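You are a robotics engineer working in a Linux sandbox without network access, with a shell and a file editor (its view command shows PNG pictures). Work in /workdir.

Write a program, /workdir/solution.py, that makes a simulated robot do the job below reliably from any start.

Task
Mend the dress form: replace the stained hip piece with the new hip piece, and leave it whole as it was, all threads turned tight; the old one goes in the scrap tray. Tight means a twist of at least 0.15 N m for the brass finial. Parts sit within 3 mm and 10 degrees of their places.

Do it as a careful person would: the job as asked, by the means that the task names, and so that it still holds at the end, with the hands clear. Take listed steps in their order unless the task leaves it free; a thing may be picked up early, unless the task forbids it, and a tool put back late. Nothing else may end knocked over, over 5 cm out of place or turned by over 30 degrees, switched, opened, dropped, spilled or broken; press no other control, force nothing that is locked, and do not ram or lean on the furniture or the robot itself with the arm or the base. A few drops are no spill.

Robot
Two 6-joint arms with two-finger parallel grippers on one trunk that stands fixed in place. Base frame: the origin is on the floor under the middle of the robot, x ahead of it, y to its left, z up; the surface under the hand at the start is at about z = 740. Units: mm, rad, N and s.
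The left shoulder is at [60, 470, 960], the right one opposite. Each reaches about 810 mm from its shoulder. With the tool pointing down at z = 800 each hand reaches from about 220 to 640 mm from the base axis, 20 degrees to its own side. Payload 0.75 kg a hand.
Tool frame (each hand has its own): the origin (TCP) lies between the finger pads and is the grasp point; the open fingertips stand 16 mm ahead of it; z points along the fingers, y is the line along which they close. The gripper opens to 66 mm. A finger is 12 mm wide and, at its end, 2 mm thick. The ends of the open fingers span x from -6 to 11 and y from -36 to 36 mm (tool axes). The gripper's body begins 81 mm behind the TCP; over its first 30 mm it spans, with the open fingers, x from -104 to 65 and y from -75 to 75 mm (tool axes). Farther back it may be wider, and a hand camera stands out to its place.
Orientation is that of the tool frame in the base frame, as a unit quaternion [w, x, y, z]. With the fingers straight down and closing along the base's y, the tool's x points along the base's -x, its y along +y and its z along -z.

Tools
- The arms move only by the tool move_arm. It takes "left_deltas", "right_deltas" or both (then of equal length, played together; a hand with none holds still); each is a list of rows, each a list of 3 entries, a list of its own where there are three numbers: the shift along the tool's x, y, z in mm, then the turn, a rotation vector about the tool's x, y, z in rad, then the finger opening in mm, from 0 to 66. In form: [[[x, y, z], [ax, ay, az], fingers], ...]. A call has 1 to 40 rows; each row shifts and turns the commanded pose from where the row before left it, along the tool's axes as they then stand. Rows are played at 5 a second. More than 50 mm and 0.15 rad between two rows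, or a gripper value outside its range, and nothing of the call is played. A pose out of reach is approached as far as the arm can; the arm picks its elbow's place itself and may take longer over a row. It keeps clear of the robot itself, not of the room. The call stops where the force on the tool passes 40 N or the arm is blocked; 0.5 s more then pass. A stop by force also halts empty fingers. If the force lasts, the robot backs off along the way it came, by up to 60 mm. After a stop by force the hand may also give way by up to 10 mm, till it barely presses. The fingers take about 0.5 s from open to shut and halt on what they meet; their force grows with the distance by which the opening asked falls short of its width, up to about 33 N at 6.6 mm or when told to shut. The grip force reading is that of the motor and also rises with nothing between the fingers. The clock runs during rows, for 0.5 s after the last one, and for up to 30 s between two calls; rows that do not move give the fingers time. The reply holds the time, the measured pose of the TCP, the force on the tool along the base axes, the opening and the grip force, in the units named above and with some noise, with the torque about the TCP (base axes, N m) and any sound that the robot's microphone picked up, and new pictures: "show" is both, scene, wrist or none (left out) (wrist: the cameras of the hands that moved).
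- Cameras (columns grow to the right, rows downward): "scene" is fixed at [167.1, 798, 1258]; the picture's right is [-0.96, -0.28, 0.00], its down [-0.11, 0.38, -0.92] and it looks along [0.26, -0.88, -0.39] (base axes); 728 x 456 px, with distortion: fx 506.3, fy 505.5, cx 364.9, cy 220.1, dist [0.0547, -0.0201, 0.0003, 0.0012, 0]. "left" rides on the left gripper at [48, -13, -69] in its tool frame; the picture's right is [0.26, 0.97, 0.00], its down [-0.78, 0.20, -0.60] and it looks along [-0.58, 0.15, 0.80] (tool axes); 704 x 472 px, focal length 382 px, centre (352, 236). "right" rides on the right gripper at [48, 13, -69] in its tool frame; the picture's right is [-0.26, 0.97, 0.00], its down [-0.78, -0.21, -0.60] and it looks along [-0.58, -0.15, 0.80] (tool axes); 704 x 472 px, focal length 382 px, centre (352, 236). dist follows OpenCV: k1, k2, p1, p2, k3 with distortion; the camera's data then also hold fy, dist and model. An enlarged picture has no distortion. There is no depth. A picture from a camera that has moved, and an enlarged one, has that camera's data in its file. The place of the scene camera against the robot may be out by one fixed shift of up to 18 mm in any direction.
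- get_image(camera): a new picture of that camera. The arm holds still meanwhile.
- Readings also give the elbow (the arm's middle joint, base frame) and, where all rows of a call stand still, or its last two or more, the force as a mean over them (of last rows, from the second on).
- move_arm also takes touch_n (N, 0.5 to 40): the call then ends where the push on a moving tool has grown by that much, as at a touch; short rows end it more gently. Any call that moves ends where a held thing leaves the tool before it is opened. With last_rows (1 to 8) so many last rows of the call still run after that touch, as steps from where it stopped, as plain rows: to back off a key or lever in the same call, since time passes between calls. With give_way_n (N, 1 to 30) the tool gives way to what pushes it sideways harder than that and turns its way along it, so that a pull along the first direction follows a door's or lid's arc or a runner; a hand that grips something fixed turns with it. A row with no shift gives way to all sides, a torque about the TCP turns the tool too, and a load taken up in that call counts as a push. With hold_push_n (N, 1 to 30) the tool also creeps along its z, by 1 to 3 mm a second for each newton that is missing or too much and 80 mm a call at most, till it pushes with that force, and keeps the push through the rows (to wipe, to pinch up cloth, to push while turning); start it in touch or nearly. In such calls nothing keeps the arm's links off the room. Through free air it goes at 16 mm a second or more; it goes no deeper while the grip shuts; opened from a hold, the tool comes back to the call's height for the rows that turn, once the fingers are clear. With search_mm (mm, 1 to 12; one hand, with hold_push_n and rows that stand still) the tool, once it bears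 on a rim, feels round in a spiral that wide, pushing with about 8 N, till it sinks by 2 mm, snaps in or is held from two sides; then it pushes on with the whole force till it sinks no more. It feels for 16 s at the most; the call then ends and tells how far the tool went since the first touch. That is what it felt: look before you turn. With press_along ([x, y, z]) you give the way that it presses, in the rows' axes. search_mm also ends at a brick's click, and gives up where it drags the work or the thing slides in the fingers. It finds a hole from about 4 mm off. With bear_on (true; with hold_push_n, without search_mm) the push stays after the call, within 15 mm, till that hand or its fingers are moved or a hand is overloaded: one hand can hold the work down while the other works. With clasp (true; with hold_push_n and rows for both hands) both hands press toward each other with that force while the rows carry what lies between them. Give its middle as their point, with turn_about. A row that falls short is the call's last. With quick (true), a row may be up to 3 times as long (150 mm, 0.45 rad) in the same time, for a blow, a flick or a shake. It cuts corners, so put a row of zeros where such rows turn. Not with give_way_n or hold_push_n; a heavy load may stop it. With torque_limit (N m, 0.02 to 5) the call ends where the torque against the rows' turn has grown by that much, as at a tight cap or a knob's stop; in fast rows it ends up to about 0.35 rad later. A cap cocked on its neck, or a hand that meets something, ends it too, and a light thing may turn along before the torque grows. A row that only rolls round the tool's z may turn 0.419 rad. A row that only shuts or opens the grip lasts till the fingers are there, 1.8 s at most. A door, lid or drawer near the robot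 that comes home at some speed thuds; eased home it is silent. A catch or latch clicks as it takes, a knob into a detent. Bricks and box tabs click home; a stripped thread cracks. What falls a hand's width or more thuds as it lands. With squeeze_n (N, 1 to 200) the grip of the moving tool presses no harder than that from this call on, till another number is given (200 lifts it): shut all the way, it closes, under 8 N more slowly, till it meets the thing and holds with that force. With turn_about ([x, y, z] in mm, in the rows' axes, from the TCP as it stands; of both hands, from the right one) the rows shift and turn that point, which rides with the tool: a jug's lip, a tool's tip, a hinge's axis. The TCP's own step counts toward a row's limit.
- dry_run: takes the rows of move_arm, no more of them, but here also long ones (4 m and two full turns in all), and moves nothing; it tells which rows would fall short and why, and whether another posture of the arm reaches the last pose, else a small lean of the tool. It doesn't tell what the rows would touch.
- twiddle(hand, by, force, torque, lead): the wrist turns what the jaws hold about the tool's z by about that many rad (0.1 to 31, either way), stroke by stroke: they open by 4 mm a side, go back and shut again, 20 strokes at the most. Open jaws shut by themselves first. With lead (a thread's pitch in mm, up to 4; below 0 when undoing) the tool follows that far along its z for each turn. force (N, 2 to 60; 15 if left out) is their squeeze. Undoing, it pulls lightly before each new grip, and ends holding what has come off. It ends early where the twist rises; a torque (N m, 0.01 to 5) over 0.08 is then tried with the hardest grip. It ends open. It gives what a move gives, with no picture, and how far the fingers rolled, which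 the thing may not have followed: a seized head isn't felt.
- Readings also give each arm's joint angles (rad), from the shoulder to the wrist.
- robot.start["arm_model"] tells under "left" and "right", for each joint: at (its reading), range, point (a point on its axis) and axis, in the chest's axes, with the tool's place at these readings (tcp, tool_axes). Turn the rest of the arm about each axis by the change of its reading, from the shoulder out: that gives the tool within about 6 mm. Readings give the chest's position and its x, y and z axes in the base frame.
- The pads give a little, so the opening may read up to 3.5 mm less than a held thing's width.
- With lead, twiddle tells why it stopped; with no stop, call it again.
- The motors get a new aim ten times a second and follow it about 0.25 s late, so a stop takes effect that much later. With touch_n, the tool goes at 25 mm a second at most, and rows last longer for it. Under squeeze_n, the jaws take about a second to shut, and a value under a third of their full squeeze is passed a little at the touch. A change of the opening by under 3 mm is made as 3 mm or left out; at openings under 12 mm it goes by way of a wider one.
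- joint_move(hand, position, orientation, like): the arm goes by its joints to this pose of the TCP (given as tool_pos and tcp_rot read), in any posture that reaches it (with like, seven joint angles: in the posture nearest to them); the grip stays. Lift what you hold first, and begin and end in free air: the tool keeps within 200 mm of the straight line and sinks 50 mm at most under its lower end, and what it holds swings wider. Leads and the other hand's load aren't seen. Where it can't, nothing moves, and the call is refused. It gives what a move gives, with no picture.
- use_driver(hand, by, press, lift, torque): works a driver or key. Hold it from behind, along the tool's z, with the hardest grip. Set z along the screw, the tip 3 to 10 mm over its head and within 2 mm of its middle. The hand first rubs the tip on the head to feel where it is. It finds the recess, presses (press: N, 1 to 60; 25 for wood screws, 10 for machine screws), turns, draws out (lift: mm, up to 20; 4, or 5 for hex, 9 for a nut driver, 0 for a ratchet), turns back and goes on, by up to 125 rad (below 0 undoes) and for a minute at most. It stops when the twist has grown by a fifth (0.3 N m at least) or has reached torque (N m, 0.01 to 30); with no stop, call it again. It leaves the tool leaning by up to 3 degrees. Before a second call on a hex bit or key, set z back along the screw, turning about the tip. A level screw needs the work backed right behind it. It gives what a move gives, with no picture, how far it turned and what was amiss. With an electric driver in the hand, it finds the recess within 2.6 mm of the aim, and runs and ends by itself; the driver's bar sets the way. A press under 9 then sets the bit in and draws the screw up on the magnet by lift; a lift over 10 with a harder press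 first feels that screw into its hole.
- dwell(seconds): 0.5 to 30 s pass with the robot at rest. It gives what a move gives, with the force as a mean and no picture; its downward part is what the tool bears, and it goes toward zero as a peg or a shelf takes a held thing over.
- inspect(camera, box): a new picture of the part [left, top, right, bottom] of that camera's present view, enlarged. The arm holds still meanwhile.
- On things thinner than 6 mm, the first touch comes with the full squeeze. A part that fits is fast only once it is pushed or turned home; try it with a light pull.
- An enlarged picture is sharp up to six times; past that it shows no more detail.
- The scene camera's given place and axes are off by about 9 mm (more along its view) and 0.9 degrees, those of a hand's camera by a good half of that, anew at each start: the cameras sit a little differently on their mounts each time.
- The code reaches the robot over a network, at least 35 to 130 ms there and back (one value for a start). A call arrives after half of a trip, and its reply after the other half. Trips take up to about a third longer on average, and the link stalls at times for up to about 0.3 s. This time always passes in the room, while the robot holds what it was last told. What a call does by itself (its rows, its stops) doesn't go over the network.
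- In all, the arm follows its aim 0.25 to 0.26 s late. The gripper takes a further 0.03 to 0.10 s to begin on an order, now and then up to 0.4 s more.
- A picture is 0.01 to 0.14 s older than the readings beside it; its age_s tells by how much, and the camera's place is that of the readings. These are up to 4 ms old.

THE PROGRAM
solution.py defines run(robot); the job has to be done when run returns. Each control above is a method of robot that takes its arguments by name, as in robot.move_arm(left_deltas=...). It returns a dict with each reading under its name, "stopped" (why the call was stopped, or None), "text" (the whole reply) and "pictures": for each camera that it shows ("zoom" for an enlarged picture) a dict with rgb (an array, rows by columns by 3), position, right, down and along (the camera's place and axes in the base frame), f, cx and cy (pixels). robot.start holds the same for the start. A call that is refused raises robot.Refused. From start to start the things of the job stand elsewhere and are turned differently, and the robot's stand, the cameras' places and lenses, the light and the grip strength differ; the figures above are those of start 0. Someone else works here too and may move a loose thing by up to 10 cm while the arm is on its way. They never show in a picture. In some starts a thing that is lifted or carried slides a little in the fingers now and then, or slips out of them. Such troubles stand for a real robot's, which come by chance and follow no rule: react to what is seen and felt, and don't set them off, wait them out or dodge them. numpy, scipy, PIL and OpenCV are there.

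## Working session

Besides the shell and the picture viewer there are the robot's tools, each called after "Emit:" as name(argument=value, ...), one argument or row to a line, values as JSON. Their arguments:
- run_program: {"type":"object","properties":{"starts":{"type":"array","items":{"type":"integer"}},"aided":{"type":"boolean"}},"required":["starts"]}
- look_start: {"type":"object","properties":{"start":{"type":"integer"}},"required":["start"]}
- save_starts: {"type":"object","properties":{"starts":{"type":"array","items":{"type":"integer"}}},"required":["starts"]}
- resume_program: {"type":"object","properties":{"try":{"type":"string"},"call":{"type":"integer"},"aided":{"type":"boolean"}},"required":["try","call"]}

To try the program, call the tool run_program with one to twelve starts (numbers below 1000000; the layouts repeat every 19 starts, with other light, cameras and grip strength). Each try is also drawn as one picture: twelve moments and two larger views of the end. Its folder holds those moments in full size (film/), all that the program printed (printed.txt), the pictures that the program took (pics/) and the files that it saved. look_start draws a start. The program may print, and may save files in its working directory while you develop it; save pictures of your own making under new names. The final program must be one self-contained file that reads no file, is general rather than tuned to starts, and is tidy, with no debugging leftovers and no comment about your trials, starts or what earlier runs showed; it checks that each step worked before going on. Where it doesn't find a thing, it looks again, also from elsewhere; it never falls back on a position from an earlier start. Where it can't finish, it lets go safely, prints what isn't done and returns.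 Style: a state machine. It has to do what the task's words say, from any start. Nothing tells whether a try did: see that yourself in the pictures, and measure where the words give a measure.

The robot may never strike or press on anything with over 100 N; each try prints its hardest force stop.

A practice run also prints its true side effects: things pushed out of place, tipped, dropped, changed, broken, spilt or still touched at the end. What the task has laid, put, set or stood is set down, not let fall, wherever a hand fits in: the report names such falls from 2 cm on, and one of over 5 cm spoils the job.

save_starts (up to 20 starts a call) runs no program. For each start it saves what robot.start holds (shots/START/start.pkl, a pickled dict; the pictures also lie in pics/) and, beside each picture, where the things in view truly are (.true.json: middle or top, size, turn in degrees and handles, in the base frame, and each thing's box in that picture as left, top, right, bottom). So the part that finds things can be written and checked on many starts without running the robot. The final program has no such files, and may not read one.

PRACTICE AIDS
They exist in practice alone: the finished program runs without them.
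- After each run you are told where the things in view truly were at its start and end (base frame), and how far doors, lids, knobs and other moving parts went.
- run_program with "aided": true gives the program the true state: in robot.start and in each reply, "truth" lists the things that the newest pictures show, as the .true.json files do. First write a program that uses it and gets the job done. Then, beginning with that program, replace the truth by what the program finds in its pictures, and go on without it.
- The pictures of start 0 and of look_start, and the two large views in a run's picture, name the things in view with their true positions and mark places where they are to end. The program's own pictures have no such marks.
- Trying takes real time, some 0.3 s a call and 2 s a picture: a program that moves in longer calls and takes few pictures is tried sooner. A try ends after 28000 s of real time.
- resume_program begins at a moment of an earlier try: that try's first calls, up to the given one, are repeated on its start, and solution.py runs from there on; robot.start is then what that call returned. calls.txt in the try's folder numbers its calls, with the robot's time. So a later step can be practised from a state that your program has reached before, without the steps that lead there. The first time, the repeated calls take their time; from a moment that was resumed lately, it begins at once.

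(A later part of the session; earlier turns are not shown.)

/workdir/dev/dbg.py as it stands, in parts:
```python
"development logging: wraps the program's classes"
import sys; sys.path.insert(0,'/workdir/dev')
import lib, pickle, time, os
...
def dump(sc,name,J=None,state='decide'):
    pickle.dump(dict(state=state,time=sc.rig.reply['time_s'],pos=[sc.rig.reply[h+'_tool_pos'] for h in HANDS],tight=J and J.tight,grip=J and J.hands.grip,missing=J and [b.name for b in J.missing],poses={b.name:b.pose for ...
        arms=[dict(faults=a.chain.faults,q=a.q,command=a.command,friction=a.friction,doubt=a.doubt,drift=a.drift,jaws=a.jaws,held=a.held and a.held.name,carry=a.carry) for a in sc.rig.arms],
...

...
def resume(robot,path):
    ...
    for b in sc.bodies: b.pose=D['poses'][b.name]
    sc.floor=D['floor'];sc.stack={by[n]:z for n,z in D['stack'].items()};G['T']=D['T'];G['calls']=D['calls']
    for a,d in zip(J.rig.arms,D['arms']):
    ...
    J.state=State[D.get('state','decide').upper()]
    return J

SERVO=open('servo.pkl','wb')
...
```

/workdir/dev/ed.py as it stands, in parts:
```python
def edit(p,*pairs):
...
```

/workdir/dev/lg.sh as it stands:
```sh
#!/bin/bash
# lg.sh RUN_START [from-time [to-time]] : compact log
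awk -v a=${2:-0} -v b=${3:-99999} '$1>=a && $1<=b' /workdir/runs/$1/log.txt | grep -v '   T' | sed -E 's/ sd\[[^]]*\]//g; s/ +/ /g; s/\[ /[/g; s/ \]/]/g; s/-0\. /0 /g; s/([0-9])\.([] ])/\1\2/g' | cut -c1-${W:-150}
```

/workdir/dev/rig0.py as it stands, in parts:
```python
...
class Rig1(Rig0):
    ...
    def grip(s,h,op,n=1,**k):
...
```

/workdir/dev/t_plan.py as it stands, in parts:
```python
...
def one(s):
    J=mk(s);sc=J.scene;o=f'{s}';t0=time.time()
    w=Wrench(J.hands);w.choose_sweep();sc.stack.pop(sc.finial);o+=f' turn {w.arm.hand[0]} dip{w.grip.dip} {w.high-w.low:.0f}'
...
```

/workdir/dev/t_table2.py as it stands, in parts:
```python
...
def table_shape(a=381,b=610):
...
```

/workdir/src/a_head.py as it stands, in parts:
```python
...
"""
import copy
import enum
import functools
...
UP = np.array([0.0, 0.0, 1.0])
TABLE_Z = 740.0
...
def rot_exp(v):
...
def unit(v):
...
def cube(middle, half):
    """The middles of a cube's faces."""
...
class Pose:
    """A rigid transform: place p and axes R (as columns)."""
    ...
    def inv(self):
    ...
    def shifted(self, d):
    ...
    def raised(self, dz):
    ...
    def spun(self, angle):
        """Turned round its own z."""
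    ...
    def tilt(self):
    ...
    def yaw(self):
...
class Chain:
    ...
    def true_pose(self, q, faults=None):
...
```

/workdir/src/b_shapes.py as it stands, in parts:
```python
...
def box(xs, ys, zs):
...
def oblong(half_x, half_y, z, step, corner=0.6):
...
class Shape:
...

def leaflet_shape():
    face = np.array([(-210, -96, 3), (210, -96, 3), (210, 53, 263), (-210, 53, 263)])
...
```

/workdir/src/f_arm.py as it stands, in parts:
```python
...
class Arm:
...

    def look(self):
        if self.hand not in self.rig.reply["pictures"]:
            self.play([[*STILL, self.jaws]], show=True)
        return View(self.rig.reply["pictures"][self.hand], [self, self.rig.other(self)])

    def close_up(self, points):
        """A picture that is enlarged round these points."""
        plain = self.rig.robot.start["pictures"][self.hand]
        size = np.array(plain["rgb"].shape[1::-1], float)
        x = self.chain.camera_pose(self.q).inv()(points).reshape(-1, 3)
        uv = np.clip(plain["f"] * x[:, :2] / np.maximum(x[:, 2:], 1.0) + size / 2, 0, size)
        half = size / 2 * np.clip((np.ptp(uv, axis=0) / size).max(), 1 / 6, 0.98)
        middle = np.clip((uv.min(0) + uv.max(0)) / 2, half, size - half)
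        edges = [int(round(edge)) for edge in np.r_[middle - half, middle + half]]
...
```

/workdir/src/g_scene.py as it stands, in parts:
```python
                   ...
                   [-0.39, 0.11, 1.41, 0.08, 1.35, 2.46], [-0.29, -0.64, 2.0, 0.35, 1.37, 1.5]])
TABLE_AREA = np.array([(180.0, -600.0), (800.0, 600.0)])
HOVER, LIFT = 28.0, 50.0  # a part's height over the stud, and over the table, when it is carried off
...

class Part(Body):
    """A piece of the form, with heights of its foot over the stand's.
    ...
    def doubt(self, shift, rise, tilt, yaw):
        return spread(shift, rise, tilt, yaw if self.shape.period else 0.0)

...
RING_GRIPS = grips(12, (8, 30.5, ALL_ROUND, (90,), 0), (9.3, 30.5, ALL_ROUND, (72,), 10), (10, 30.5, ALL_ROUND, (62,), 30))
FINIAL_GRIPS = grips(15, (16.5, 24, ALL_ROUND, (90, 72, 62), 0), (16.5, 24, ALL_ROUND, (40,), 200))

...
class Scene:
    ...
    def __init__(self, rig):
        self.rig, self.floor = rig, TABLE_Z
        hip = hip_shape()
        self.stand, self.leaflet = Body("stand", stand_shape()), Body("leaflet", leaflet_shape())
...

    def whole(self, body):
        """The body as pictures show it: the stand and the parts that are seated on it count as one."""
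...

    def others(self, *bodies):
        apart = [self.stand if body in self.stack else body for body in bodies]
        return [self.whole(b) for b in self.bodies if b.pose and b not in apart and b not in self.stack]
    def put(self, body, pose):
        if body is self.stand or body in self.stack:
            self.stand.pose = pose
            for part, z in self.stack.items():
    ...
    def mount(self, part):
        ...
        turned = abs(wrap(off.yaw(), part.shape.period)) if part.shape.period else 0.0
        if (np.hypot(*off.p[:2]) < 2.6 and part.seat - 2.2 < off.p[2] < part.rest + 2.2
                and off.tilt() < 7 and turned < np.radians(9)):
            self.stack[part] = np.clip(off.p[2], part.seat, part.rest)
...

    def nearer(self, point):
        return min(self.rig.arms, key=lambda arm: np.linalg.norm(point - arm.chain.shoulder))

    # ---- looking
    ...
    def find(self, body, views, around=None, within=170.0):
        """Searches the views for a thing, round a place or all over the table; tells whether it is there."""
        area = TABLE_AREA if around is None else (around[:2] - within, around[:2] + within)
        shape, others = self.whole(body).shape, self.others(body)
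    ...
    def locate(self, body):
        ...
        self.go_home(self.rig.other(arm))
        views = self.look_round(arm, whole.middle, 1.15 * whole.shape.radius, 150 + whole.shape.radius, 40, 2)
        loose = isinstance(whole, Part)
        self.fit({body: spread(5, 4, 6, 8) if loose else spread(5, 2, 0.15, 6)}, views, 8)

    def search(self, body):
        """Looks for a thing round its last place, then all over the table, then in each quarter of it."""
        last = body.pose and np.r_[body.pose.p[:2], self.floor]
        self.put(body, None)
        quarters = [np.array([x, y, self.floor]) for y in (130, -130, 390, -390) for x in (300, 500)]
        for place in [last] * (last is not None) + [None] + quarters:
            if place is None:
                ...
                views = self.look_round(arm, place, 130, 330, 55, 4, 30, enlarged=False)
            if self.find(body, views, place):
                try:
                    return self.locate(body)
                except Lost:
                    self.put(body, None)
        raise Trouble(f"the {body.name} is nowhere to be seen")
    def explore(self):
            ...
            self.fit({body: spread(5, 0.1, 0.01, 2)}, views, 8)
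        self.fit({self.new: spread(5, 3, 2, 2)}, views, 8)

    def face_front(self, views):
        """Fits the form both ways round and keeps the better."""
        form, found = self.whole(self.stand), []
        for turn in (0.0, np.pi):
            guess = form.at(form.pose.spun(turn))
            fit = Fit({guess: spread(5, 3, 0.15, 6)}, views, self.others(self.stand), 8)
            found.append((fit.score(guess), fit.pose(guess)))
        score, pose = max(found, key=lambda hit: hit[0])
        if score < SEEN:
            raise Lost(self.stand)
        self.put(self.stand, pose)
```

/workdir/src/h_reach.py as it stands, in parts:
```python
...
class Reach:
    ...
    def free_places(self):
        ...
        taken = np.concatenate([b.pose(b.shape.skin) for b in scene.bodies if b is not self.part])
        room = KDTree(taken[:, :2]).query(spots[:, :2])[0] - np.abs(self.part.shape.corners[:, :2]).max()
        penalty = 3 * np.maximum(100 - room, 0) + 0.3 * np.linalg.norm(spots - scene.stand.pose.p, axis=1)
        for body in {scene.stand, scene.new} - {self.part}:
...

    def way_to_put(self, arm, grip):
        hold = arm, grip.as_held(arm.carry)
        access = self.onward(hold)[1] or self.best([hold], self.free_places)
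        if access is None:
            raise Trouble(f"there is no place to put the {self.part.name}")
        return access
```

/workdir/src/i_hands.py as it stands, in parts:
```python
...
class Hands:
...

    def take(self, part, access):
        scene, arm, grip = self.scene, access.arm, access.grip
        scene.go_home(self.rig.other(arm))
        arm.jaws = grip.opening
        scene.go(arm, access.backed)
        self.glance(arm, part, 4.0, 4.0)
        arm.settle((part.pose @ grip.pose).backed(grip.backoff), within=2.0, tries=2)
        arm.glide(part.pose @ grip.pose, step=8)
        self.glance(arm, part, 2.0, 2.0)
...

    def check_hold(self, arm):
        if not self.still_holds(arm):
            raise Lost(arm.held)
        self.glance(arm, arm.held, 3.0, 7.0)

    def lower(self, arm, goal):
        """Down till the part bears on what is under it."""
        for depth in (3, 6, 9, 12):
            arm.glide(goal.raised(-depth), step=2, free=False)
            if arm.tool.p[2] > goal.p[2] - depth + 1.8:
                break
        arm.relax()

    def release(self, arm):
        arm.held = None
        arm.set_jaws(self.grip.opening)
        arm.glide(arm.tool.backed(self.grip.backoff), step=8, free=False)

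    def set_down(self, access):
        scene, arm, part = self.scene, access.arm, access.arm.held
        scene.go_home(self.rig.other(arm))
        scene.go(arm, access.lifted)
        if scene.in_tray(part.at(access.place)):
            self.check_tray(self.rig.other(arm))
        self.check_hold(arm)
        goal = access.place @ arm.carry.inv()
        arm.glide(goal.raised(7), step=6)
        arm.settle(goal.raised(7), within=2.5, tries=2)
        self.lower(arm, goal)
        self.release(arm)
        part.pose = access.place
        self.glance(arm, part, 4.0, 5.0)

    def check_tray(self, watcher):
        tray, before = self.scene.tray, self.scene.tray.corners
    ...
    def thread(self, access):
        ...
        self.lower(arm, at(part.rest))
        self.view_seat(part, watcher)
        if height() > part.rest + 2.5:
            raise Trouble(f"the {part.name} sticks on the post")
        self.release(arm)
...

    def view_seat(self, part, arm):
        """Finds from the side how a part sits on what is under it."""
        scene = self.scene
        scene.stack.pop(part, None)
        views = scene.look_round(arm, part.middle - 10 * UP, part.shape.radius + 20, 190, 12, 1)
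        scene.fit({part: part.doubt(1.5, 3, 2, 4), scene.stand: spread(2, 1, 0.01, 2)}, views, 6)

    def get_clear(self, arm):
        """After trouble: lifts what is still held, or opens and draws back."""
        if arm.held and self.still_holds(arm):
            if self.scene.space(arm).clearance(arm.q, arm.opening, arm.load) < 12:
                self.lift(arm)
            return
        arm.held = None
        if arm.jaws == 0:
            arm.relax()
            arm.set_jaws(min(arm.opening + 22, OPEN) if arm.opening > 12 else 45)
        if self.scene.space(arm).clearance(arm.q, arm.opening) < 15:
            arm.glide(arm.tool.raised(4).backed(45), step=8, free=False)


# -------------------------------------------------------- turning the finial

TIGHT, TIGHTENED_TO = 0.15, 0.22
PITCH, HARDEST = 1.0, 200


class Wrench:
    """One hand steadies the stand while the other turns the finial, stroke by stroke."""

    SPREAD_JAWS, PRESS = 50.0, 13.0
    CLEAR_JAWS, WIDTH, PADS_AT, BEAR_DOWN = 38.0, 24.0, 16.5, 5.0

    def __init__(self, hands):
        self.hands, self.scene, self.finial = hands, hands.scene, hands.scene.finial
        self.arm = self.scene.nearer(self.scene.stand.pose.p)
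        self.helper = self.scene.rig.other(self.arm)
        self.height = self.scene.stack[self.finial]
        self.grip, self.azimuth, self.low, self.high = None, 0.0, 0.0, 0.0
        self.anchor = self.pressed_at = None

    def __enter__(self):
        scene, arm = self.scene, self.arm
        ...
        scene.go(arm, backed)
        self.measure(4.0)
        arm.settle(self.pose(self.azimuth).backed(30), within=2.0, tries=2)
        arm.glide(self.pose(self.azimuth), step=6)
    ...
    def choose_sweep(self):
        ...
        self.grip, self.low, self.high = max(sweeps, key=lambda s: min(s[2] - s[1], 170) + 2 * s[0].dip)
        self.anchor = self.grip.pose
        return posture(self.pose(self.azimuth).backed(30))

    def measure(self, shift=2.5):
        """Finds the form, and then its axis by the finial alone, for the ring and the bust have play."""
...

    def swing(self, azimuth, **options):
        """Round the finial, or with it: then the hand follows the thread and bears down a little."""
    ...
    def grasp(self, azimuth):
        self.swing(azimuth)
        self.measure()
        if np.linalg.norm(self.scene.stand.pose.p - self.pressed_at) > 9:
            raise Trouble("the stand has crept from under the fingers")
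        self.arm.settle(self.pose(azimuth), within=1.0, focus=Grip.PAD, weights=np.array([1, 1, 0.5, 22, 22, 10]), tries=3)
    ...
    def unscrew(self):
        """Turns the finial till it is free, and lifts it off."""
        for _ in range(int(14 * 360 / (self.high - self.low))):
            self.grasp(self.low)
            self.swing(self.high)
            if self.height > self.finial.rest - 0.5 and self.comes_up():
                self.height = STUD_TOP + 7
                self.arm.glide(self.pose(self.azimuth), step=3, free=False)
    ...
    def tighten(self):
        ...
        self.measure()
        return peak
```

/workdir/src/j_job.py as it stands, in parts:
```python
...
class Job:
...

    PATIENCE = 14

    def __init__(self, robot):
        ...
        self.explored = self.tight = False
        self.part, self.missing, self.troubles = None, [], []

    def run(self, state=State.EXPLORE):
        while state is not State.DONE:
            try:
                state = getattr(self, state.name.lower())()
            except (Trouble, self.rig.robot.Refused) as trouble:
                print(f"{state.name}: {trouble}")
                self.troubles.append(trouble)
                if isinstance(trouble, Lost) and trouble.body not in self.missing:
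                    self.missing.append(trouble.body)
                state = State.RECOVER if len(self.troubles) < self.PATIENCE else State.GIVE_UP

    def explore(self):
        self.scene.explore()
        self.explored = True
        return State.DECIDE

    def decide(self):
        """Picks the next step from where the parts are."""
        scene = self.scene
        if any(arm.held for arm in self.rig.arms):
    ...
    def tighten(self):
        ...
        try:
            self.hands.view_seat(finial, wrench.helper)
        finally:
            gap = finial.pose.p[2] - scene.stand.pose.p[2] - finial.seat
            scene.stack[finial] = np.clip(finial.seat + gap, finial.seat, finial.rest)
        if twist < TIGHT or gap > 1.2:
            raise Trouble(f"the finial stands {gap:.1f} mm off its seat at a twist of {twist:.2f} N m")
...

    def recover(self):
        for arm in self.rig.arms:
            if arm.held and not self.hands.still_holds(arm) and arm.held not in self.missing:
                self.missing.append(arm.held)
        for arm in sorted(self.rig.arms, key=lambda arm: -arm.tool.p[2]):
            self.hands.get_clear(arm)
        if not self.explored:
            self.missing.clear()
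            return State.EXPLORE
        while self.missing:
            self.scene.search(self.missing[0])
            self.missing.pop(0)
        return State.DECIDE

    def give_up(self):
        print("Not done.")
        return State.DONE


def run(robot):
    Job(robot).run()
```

```bash
cd /workdir; for s in 0 1 5 9 16 17 18; do echo "-- $s"; W=130 dev/lg.sh 031_start${s} 300 520 | awk '/== decide/{if(n)exit} /height/{h=$3;t=$0;n=1} /swing/{w=1;next} /glide/{if(w&&h>212){split(t,a,"\\), \\(");print h,a[2],$0}; w=0}' | sed -E 's/glide (left|right) \[[^]]*\]//' | cut -c1-130; done; for s in 0 5 16; do W=130 dev/lg.sh 031_start${s} 1000 | grep 'swing\|height' | tail -14 | awk '/swing/{printf "%s:%s ",$3,$5} /height/{printf "| h%s ",$3} END{print ""}'; done
```

```text
-- 0
213.33 [465.0, 86.0, 969.0], 3.0)]  382.1  left [-0.2 0.3 7.7 -0.6 -0.5 0.1] F [2.1, -2.1, -0.1]
213.78 [465.0, 86.0, 970.0], 162.0)]  399.1  left [-0.3 0.8 2.8 -0.1 -0.2 0.2] F [1.6, -0.6, -1.1]
213.78 [465.0, 86.0, 970.0], 162.0)]  405.9  left [2 -2.2 -1.3 -0.2 -0.1 -0] F [-3.4, 2.5, -2.9]
-- 1
213.25 [310.0, -107.0, 969.0], -1.0)]  369.6  left [1.7 3.1 7.1 1 -0.7 0] F [-3.3, -4.3, -11.5]
-- 5
213.44 [395.0, 9.0, 969.0], 11.0)]  382.1  left [0 0.1 7.9 -0.5 -0.5 0] F [1.6, -1.7, -0.3]
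213.83 [395.0, 9.0, 970.0], 150.0)]  400.4  left [0.2 0 -1.3 0.2 0 0.1] F [0.2, 0.0, -0.3]
213.83 [395.0, 9.0, 970.0], 150.0)]  406.9  left [0.3 0.1 0.1 0 -0.1 -0.1] F [-1.1, 0.7, -1.1]
-- 9
213.33 [467.0, 98.0, 969.0], 64.0)]  389.6  left [0 0 7.7 -0.6 -0.7 0.3] F [0.7, -1.4, -2.9]
213.78 [467.0, 98.0, 970.0], -134.0)]  408.5  left [0 0.2 1.5 -0.4 -0.5 0.5] F [-2.0, 2.3, -1.8]
213.78 [467.0, 98.0, 970.0], -134.0)]  415.7  left [-0.9 1.2 3.3 0.1 -0.1 0] F [3.5, -3.7, 1.1]
-- 16
213.33 [503.0, 103.0, 969.0], -29.0)]  401.0  left [-0.2 0.1 7.9 -0.4 -0.6 0.3] F [4.6, -3.2, 0.7]
213.67 [503.0, 103.0, 969.0], 92.0)]  415.6  left [-0.1 0.2 7.7 -0.5 -0.6 0.3] F [3.4, -3.6, -0.8]
214.00 [502.0, 103.0, 970.0], -148.0)]  430.3  left [0 0.3 3.6 -0.1 -0.1 0.4] F [1.3, -0.7, -0.3]
214.00 [502.0, 103.0, 970.0], -148.0)]  437.0  left [1.2 -0.8 0 -0.1 -0.1 0.1] F [-4.0, 2.4, -2.7]
-- 17
213.44 [453.0, -53.0, 969.0], 61.0)]  421.5  left [-0.1 0 7.8 0.7 -0.5 -0.2] F [-2.8, -2.0, -5.5]
213.83 [453.0, -53.0, 970.0], -161.0)]  440.7  left [-1.3 -0.4 2.3 0.2 0 0.1] F [1.8, 2.2, 3.0]
213.83 [453.0, -53.0, 970.0], -161.0)]  447.8  left [0 0.3 0.2 0.2 -0.2 0] F [-0.1, -0.5, -0.7]
-- 18
213.33 [500.0, -94.0, 969.0], 52.0)]  416.0  left [0.3 0 7.7 0.7 -0.2 0.1] F [-1.6, -1.6, -5.0]
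213.67 [500.0, -94.0, 969.0], 172.0)]  430.8  left [0.7 0.4 7.7 0.8 -0.4 0.1] F [-2.7, -2.0, -5.2]
214.00 [500.0, -94.0, 970.0], -69.0)]  447.2  left [0 0.2 3.5 0.3 -0.3 0.3] F [0.6, 0.1, -1.3]
214.00 [500.0, -94.0, 970.0], -69.0)]  453.8  left [0.2 1.3 0.6 0.4 0 0] F [-0.9, -1.8, -1.2]
-123:-0.05 | h208.00 24:-0.02 11:-0.07 -2:-0.00 -15:-0.03 -28:-0.08 -41:-0.14 -45:-0.14 -49:-0.14 -53:-0.09 -66:-0.20 -70:-0.26 | h208.00 
-75:-0.02 -88:-0.00 -101:0.00 -114:-0.08 -124:-0.00 | h208.00 3:-0.03 -10:-0.08 -23:-0.06 -36:-0.08 -49:-0.14 -53:-0.23 -57:-0.27 | h208.00 
-9:0.01 -22:-0.04 -35:-0.10 -39:-0.05 -52:-0.10 -56:-0.19 -60:-0.21 -64:-0.21 -68:-0.15 -72:-0.12 -76:-0.10 -80:-0.16 -84:-0.31 | h208.00 
```

```bash
cd /workdir; cp -r src snap/src_4; cat > /tmp/e.py <<'EOF'
import sys; sys.path.insert(0,'/workdir/dev')
from ed import edit
edit('src/b_shapes.py',('def leaflet_shape():','''def table_shape():
    return Shape([box((-381, 381), (-610, 610), (-20, 0))], [oblong(381, 610, 0, 10.0)], np.pi)


def leaflet_shape():'''))
edit('src/g_scene.py',
('TABLE_AREA = np.array([(180.0, -600.0), (800.0, 600.0)])','WORK_AREA = np.array([(160.0, -650.0), (800.0, 650.0)])'),
('area = TABLE_AREA if','area = WORK_AREA if'),
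('yaw if self.shape.period else 0.0)','yaw if self.shape.period or self.pose.tilt() > 30 else 0.0)'),
('(16.5, 24, ALL_ROUND, (40,), 200))','(16.5, 24, ALL_ROUND, (40, 28), 200))'),
('        self.rig, self.floor = rig, TABLE_Z\n','        self.rig, self.floor, self.table_top = rig, TABLE_Z, None\n'),
(('    def whole(self','    def others('),'''    def carrier(self, body):
        """The stand and the parts that are seated on it count as one."""
        return self.stand if body in self.stack else body

    def whole(self, body):
        """The body as pictures show it."""
        if self.carrier(body) is not self.stand:
            return body
        layers = [(self.stand.shape, 0.0)] + [(part.shape, round(2 * z) / 2) for part, z in self.stack.items()]
        return Body(self.stand.name, stacked(*layers), self.stand.pose)

'''),
('apart = [self.stand if body in self.stack else body for body in bodies]','apart = [self.carrier(body) for body in bodies]'),
('        if body is self.stand or body in self.stack:\n','        if self.carrier(body) is self.stand:\n'),
('''        if (np.hypot(*off.p[:2]) < 2.6 and part.seat - 2.2 < off.p[2] < part.rest + 2.2
                and off.tilt() < 7 and turned < np.radians(9)):''','''        if np.hypot(*off.p[:2]) < 2.6 and part.seat - 2.2 < off.p[2] < part.rest + 2.2 and turned < np.radians(9):'''),
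('''    def nearer(self, point):
        return min(self.rig.arms, key=lambda arm: np.linalg.norm(point - arm.chain.shoulder))''','''    def nearer(self, point):
        """The nearer of the free arms."""
        return min(self.rig.arms, key=lambda arm: (bool(arm.held), np.linalg.norm(point - arm.chain.shoulder)))'''),
('''        views = self.look_round(arm, whole.middle, 1.15 * whole.shape.radius, 150 + whole.shape.radius, 40, 2)
        loose = isinstance(whole, Part)
''','''        loose, radius = isinstance(whole, Part), whole.shape.radius
        views = self.look_round(arm, whole.middle, 10 + 1.1 * radius, 280, 45, 2)
'''),
(('    def search(self','        quarters ='),'''    def search(self, body):
        """Looks for a thing round its last place, then all over the table, then in each quarter of it."""
        before = body.pose
        last = before and np.r_[before.p[:2], self.floor]
        self.put(body, None)
'''),
('''            if self.find(body, views, place):
                try:
''','''            if self.find(body, views, place):
                if body is self.stand and before and np.cos(body.pose.yaw() - before.yaw()) < 0:
                    self.put(body, body.pose.spun(np.pi))
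                try:
'''),
('''                    self.put(body, None)
        raise Trouble(f"the {body.name} is nowhere to be seen")''','''                    self.put(body, None)
        raise Hopeless(f"the {body.name} is nowhere to be seen")'''),
('class Part(Body):','''class Hopeless(Trouble):
    """Trying again would not help."""


class Part(Body):'''),
('''        self.fit({self.new: spread(5, 3, 2, 2)}, views, 8)
''','''        self.fit({self.new: spread(5, 3, 2, 2)}, views, 8)
        self.find_table(views)

    def find_table(self, views):
        """The lowest and highest x and y of the top: what all fits of its edges agree on, and all that bears things."""
        shape, others, tops = table_shape(), self.others(), []
        for pose in scan(shape, [Pose(self.floor * UP)], ((450, -250), (780, 250)), views, others):
            guess = Body("table", shape, pose)
            fit = Fit({guess: spread(10, 0.1, 0.01, 1)}, views, others, 20)
            if fit.score(guess) > 0.7 * SEEN:
                tops.append(guess.at(fit.pose(guess)).corners[:, :2])
        sure = [body.corners[:, :2] for body in (self.stand, self.tray, self.board)]
        if tops:
            sure.append([np.max([top.min(0) for top in tops], axis=0), np.min([top.max(0) for top in tops], axis=0)])
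        self.table_top = np.concatenate(sure).min(0), np.concatenate(sure).max(0)
'''))
edit('src/h_reach.py',
('''        room = KDTree(taken[:, :2]).query(spots[:, :2])[0] - np.abs(self.part.shape.corners[:, :2]).max()
''','''        inland = np.minimum(spots[:, :2] - scene.table_top[0], scene.table_top[1] - spots[:, :2]).min(1)
        room = np.minimum(KDTree(taken[:, :2]).query(spots[:, :2])[0], inland - 10)
        room -= np.abs(self.part.shape.corners[:, :2]).max()
'''))
edit('src/i_hands.py',
('''        arm.jaws = grip.opening
        scene.go(arm, access.backed)
        self.glance(arm, part, 4.0, 4.0)
''','''        arm.jaws = grip.opening
        for q in self.lookout(access) + [access.backed]:
            scene.go(arm, q)
            self.glance(arm, part, 4.0, 4.0)
'''),
('''    def take(self, part, access):''','''    def lookout(self, access):
        """Where the hand would come down lower than a loose part is tall, joint angles for a look from farther off."""
        chain, space = access.arm.chain, self.scene.space(access.arm)
        backed = chain.true_pose(access.backed)
        if not self.scene.on_post(access.place):
            for distance in (70, 45):
                path = trace(chain, between(backed, backed.backed(distance), 25), access.backed, 0.06)
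                if path and space.clearance(path[-1], access.grip.opening) > 10:
                    return path[-1:]
        return []

    def take(self, part, access):'''),
(('    def check_hold(','    def release('),'''    def check_hold(self, arm):
        """Finds how the part lies in the fingers now, for it may have slid or swung."""
        part, scene = arm.held, self.scene
        if not self.still_holds(arm):
            raise Lost(part)
        view = arm.close_up(cube(part.middle, part.shape.radius + 14))
        pads, across, found = arm.tool(Grip.PAD), arm.tool.R[:, 1], []
        sinking = unit(across * across[2] - UP)
        for slide, swing in itertools.product((0, 5, 11), np.radians((0, 8, -8, 17, -17, 28, -28))):
            slip = Pose(pads + slide * sinking, rot_exp(swing * across)) @ Pose(-pads)
            guess = copy.copy(part)
            guess.pose = slip @ part.pose
            fit = Fit({guess: guess.doubt(3, 3, 4, 5)}, [view], scene.others(part), 6, OWN_EYE)
            found.append((fit.score(guess), fit.pose(guess)))
            if fit.score(guess) > 2 * SEEN:
                break
        score, pose = max(found, key=lambda hit: hit[0])
        if score < SEEN:
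            raise Lost(part)
        scene.put(part, pose)

    def lower(self, arm, goal, above=0):
        """Down, step by step, till the part bears on what is under it."""
        for depth in range(3 - above, 16, 3):
            before = arm.tool.p[2]
            arm.glide(goal.raised(-depth), step=2, free=False)
            if arm.tool.p[2] > max(before - 1.0, goal.p[2] - depth + 3.5):
                break
        arm.relax()

'''),
('''    def check_tray(''','''    def abandon(self, arm):
        """Sets down by touch alone what the hand holds."""
        part = arm.held
        access = Reach(self.scene, part).way_to_park(arm, self.grip)
        self.scene.go_home(self.rig.other(arm))
        self.scene.go(arm, access.lifted)
        self.lower(arm, access.place @ arm.carry.inv(), above=36)
        self.release(arm)

    def check_tray('''),
('''        self.view_seat(part, watcher)
        scene.mount(part)
''','''        self.view_seat(part, watcher)
'''),
(('    def view_seat(','# -------------------------------------------------------- turning'),'''    def view_seat(self, part, arm):
        """Finds from the side how a part sits on what is under it."""
        scene = self.scene
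        views = scene.look_round(arm, part.middle - 10 * UP, part.shape.radius + 20, 190, 12, 1)
        scene.stack.pop(part, None)
        scene.fit({part: part.doubt(1.5, 3, 2, 4), scene.stand: spread(2, 1, 0.01, 2)}, views, 6)
        if self.rig.other(arm).held is not part:
            scene.mount(part)

    def seek(self, body):
        """Finds a lost thing again. A part that was over the post may have slid down it."""
        scene, body = self.scene, self.scene.carrier(body)
        arm = scene.nearer((scene.stand.pose or Pose()).p)
        if body is scene.stand:
            scene.search(body)
            if scene.stack:
                self.view_seat(max(scene.stack, key=scene.stack.get), arm)
            return
        if isinstance(body, Part) and body.pose and scene.on_post(body.pose):
            turn = np.pi * (np.cos(body.pose.yaw() - scene.stand.pose.yaw()) < 0)
            scene.go_home(self.rig.other(arm))
            for height in np.arange(body.rest, body.seat - 0.1, -6):
                body.pose = scene.stand.pose.raised(height).spun(turn)
                with contextlib.suppress(Lost):
                    return self.view_seat(body, arm)
        scene.search(body)

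    def get_clear(self, arm):
        """After trouble: lifts what is still held, or opens and draws back."""
        if arm.held and self.still_holds(arm):
            if self.scene.space(arm).clearance(arm.q, arm.opening, arm.load) < 12:
                self.lift(arm)
            return
        arm.held = None
        if arm.jaws == 0:
            arm.relax()
            arm.set_jaws(min(arm.opening + 22, OPEN) if arm.opening > 12 else 45)
        if self.scene.space(arm).clearance(arm.q, arm.opening) < 20:
            paths = (trace(arm.chain, between(arm.tool, arm.tool.raised(4).backed(distance), 8), arm.q, 0.0)
                     for distance in (60, 45, 30, 20, 10))
            arm.follow(next(filter(None, paths), [arm.q]), free=False)


'''),
('SPREAD_JAWS, PRESS = 50.0, 13.0','SPREAD_JAWS, PRESS = 50.0, 22.0'),
('''        self.anchor = self.pressed_at = None
''','''        self.anchor = self.pressed_at = None
        self.views = []
'''),
('''        self.measure(4.0)
''','''        self.look()
        self.measure(4.0)
'''),
(('    def measure(self','    def swing('),'''    def look(self):
        self.views = self.views[-1:] + [self.arm.close_up(cube(self.finial.pose.p, 32))]

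    def measure(self, shift=2.5):
        """Finds the form, and then its axis by the finial alone, for the ring and the bust have play."""
        scene, finial = self.scene, self.finial
        rise = 1.0 if len(self.views) > 1 else 0.3
        scene.fit({scene.stand: spread(shift, rise, 0.01, 1.5)}, self.views, 2 * shift, OWN_EYE)
        alone = Fit({finial: spread(1, rise, 0.5, 0)}, self.views, (), 2.0, OWN_EYE)
        if alone.score(finial) > SEEN:
            scene.put(scene.stand, scene.stand.pose.shifted((alone.pose(finial).p - finial.pose.p) * [1, 1, 0]))

'''),
('''        self.swing(azimuth)
        self.measure()
''','''        self.swing(azimuth)
        self.look()
        self.measure()
'''),
('''        self.anchor = self.grip.pose

    def comes_up''','''        self.anchor = self.grip.pose
        self.look()

    def comes_up'''),
(('        for _ in range(int(14 * 360 / (self.high - self.low))):\n            self.grasp(self.low)','                self.height = STUD_TOP + 7'),'''        turns_left = (self.finial.rest - self.height) / PITCH + 0.35
        while turns_left > -6:
            self.grasp(self.low)
            self.swing(self.high)
            turns_left -= (self.high - self.low) / 360
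            if turns_left < 0 and self.comes_up():
'''),
('''                break
        self.measure()
        return peak''','''                break
        return peak'''))
edit('src/a_head.py',('import copy\n','import contextlib\nimport copy\n'))
edit('src/h_reach.py',(('    def way_to_put(',None),'''    def way_to_put(self, arm, grip):
        return self.onward((arm, grip.as_held(arm.carry)))[1] or self.way_to_park(arm, grip)

    def way_to_park(self, arm, grip):
        access = self.best([(arm, grip.as_held(arm.carry))], self.free_places)
        if access is None:
            raise Trouble(f"there is no place to put the {self.part.name}")
        return access
'''))
edit('src/j_job.py',
('    PATIENCE = 14\n','    PATIENCE, MOST_STATES = 14, 150\n'),
(('    def run(self, state','    def explore('),'''    def run(self, state=State.EXPLORE):
        for count in itertools.count():
            if state is State.DONE:
                return
            try:
                state = getattr(self, state.name.lower())() if count < self.MOST_STATES else self.give_up()
            except (Trouble, self.rig.robot.Refused) as trouble:
                print(f"{state.name}: {trouble}")
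                self.troubles += 1
                if isinstance(trouble, Lost):
                    self.miss(trouble.body)
                hopeless = isinstance(trouble, Hopeless) or self.troubles >= self.PATIENCE
                state = State.GIVE_UP if hopeless else State.RECOVER

    def miss(self, body):
        if body not in self.missing:
            self.missing.append(body)

'''),
('self.part, self.missing, self.troubles = None, [], []','self.part, self.missing, self.troubles = None, [], 0'),
(('        try:\n            self.hands.view_seat(finial','        if twist < TIGHT'),'''        self.hands.view_seat(finial, wrench.helper)
        gap = finial.pose.p[2] - scene.stand.pose.p[2] - finial.seat
'''),
(('    def recover(','def run(robot)'),'''    def recover(self):
        """Gets the hands free of trouble and finds again what is missing."""
        hands, blind = self.hands, []
        for arm in self.rig.arms:
            if arm.held:
                self.miss(arm.held)
                try:
                    hands.check_hold(arm)
                    self.missing.remove(arm.held)
                except Lost:
                    blind.append(arm)
        for arm in sorted(self.rig.arms, key=lambda arm: -arm.tool.p[2]):
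            hands.get_clear(arm)
        for arm in blind:
            if arm.held:
                hands.abandon(arm)
        if not self.explored:
            self.missing.clear()
            return State.EXPLORE
        self.missing.sort(key=lambda body: self.scene.carrier(body) is not self.scene.stand)
        while self.missing:
            hands.seek(self.missing[0])
            self.missing.pop(0)
        return State.DECIDE

    def give_up(self):
        """Sets down what is held, draws the hands back and tells what is left to do."""
        scene, hands = self.scene, self.hands
        for step in (hands.get_clear, hands.abandon, scene.go_home):
            for arm in self.rig.arms:
                with contextlib.suppress(Trouble, self.rig.robot.Refused):
                    step(arm)
        steps = [(self.explored and scene.old.pose and scene.in_tray(scene.old), "the stained hip piece is not in the tray")]
        steps += [(part in scene.stack, f"the {part.name} is not on the form")
                  for part in (scene.new, scene.bust, scene.ring, scene.finial)]
        steps += [(self.tight, "the finial has not been tightened")]
        print("Not done:", "; ".join(words for done, words in steps if not done) or "the last check failed")
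        return State.DONE


'''))
edit('src/i_hands.py',('''        part = arm.held
        access = Reach(self.scene, part).way_to_park(arm, self.grip)
        self.scene.go_home(self.rig.other(arm))
        self.scene.go(arm, access.lifted)
        self.lower(arm, access.place @ arm.carry.inv(), above=36)
        self.release(arm)
''','''        if arm.held:
            access = Reach(self.scene, arm.held).way_to_park(arm, self.grip)
            self.scene.go_home(self.rig.other(arm))
            self.scene.go(arm, access.lifted)
            self.lower(arm, access.place @ arm.carry.inv(), above=36)
            self.release(arm)
'''))
edit('src/j_job.py',('''            if arm.held:
                hands.abandon(arm)''','''            hands.abandon(arm)'''))
edit('dev/dbg.py',('floor=sc.floor,stack','floor=sc.floor,top=sc.table_top,stack'),("sc.floor=D['floor'];","sc.floor=D['floor'];sc.table_top=D.get('top',([260,-500],[900,500]));"))
edit('dev/t_plan.py',("    return J\n","""    fn=f'/workdir/dev/top_{s}.pkl'
    if not os.path.exists(fn):
        for v in D['views']: v._tones={}
        sc.find_table(D['views']);pickle.dump(sc.table_top,open(fn,'wb'))
    sc.table_top=pickle.load(open(fn,'rb'))
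    return J
"""),("o=f'{s}';t0","o=f'{s} {np.int32(sc.table_top).ravel()}';t0"))
EOF
python3 /tmp/e.py; cd dev; time python3 r.py t_plan | sed -E 's/ \|(fin|nec) [lr][0-9]+ [0-9]+>[0-9]+ P( [0-9]+s)?//g; s/ +/ /g'
```

```text
0 [ 168 -592 932 628] turn l dip80 160 |fin l72 31>133 [440 418] |nec l72 29>247 [288 -76] |bus r44 35>213 [ 554 -228] |sta r28 141>29 T |new l47 216>92 P |bus r44 37>22 P TIGHTEN 12s
1 [ 166 -697 934 526] turn r dip90 210 |fin r72 27>110 [440 0] |nec r90 18>149 [ 516 -456] |bus r38 17>239 [ 478 -190] |sta r33 19>11 T |new l47 92>357 P |bus r38 33>10 P TIGHTEN 5s
2 [ 196 -649 970 578] turn l dip72 160 |fin r72 33>153 [ 402 -418] |nec l72 31>178 [516 418] |bus r38 29>231 [ 554 -456] |sta r33 88>18 T |new l33 22>16 P |bus r38 26>14 P TIGHTEN 18s
3 [ 195 -638 968 587] turn r dip80 160 |fin r72 31>136 [ 554 -418] |nec l62 67>143 [516 76] |bus l44 38>235 [326 418] |sta r33 99>16 T |new l33 23>55 P |bus l44 38>35 P TIGHTEN 11s
4 [ 203 -647 977 579] turn l dip90 210 |fin l72 32>83 [554 152] |nec r72 37>99 [516 -76] |bus r38 22>222 [ 516 -190] |sta r33 23>17 T |new l33 18>11 P |bus r38 28>10 P TIGHTEN 5s
5 [ 194 -547 969 680] turn l dip72 140 |fin l72 33>155 [440 190] |nec r72 32>182 [ 554 -418] |bus r38 181>273 [ 402 -418] |sta r33 97>11 T |new l33 18>436 [288 114] |new r33 31>81 P |bus r38 23>178 P TIGHTEN 18s
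6 [ 208 -641 979 583] turn l dip90 210 |fin l90 20>73 [478 114] |nec r72 35>95 [440 -38] |bus l38 19>240 [554 190] |sta r33 47>14 T |new l33 19>11 P |bus l38 25>11 P TIGHTEN 6s
7 [ 201 -745 966 476] turn r dip90 200 |fin r90 22>155 [ 516 -190] |nec r90 22>181 [288 0] |bus l38 70>226 [554 342] |sta r33 40>15 T |new l90 74>503 [402 380] |new l33 19>91 P |bus l38 24>59 P TIGHTEN 8s
8 [ 248 -648 933 575] turn l dip72 140 |fin l72 33>144 [364 -38] |nec l72 30>230 [326 38] |bus l38 19>299 [364 152] |sta r33 82>16 T |new l33 21>10 P |bus l38 27>15 P TIGHTEN 15s
9 [ 169 -488 937 735] turn l dip80 160 |fin l72 30>97 [554 266] |nec l72 29>212 [326 38] |bus l58 128>492 [554 418] |sta l20 259>73 T |new l53 107>501 P |bus l58 130>120 P TIGHTEN 7s
10 [ 193 -537 962 686] turn l dip80 180 |fin l72 31>70 [326 38] |nec l72 28>161 [326 -76] |bus l38 18>298 [554 456] |sta l33 20>537 [440 -38] 4s |sta r39 46>24 T |new l33 35>16 P |bus l38 23>11 P TIGHTEN 13s
11 [ 195 -544 965 680] turn l dip72 160 |fin r72 46>154 [ 554 -380] |nec r72 36>189 [ 326 -418] |bus l38 24>317 [288 114] |sta r20 235>74 T |new l33 23>62 P |bus l38 25>8 P TIGHTEN 8s
12 [ 167 -489 929 730] turn l dip90 200 |fin l90 15>118 [554 380] |nec l72 23>153 [440 0] |bus r38 27>179 [ 516 -304] |sta r33 39>18 T |new l33 24>11 P |bus r38 28>15 P TIGHTEN 4s
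13 [ 184 -600 960 627] turn l dip90 200 |fin l90 21>67 [478 114] |nec l90 21>114 [516 266] |bus r44 37>217 [ 288 -114] |sta r33 81>20 T |new l47 189>184 P |bus r44 35>20 P TIGHTEN 7s
14 [ 203 -641 967 580] turn l dip72 120 |fin l72 33>94 [326 114] |nec l72 32>170 [326 0] |bus r44 34>163 [ 554 -380] |sta r28 159>31 T |new l33 19>27 P |bus r44 35>24 P TIGHTEN 15s
15 [ 241 -539 1020 690] turn l dip90 210 |fin l72 29>75 [364 0] |nec l90 22>198 [326 114] |bus l38 18>310 [364 228] |sta l20 80>269 T |new l33 19>16 P |bus l38 27>12 P TIGHTEN 6s
16 [ 199 -645 964 576] turn l dip72 120 |fin l72 32>73 [326 76] |nec l72 31>214 [364 152] |bus r44 175>188 [ 554 -418] |sta r39 349>35 T |new l75 72>813 [288 -38] |new r39 42>337 P |bus r44 34>163 P TIGHTEN 16s
17 [ 248 -706 923 523] turn r dip72 120 |fin r72 33>102 [ 554 -190] |nec r72 31>224 [326 0] |bus l38 24>296 [440 418] |sta r33 21>13 T |new l33 43>30 P |bus l38 24>15 P TIGHTEN 4s
18 [ 254 -690 911 530] turn r dip72 120 |fin r72 33>108 [ 554 -380] |nec r72 32>157 [ 364 -152] |bus l44 93>232 [554 76] |sta l39 339>455 [364 0] |sta r33 24>15 T |new l39 41>327 P |bus l44 61>73 P TIGHTEN 17s
real	2m1.639s
user	3m46.384s
sys	0m3.406s
```

```bash
cd /workdir; ls; wc -l src/*.py
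```

```text
dev
mont.py
pics
runs
shots
snap
solution.py
src
start0
v
   266 src/a_head.py
   288 src/b_shapes.py
   204 src/c_calib.py
   181 src/d_fit.py
   136 src/e_plan.py
   202 src/f_arm.py
   361 src/g_scene.py
   155 src/h_reach.py
   421 src/i_hands.py
   154 src/j_job.py
  2368 total
```

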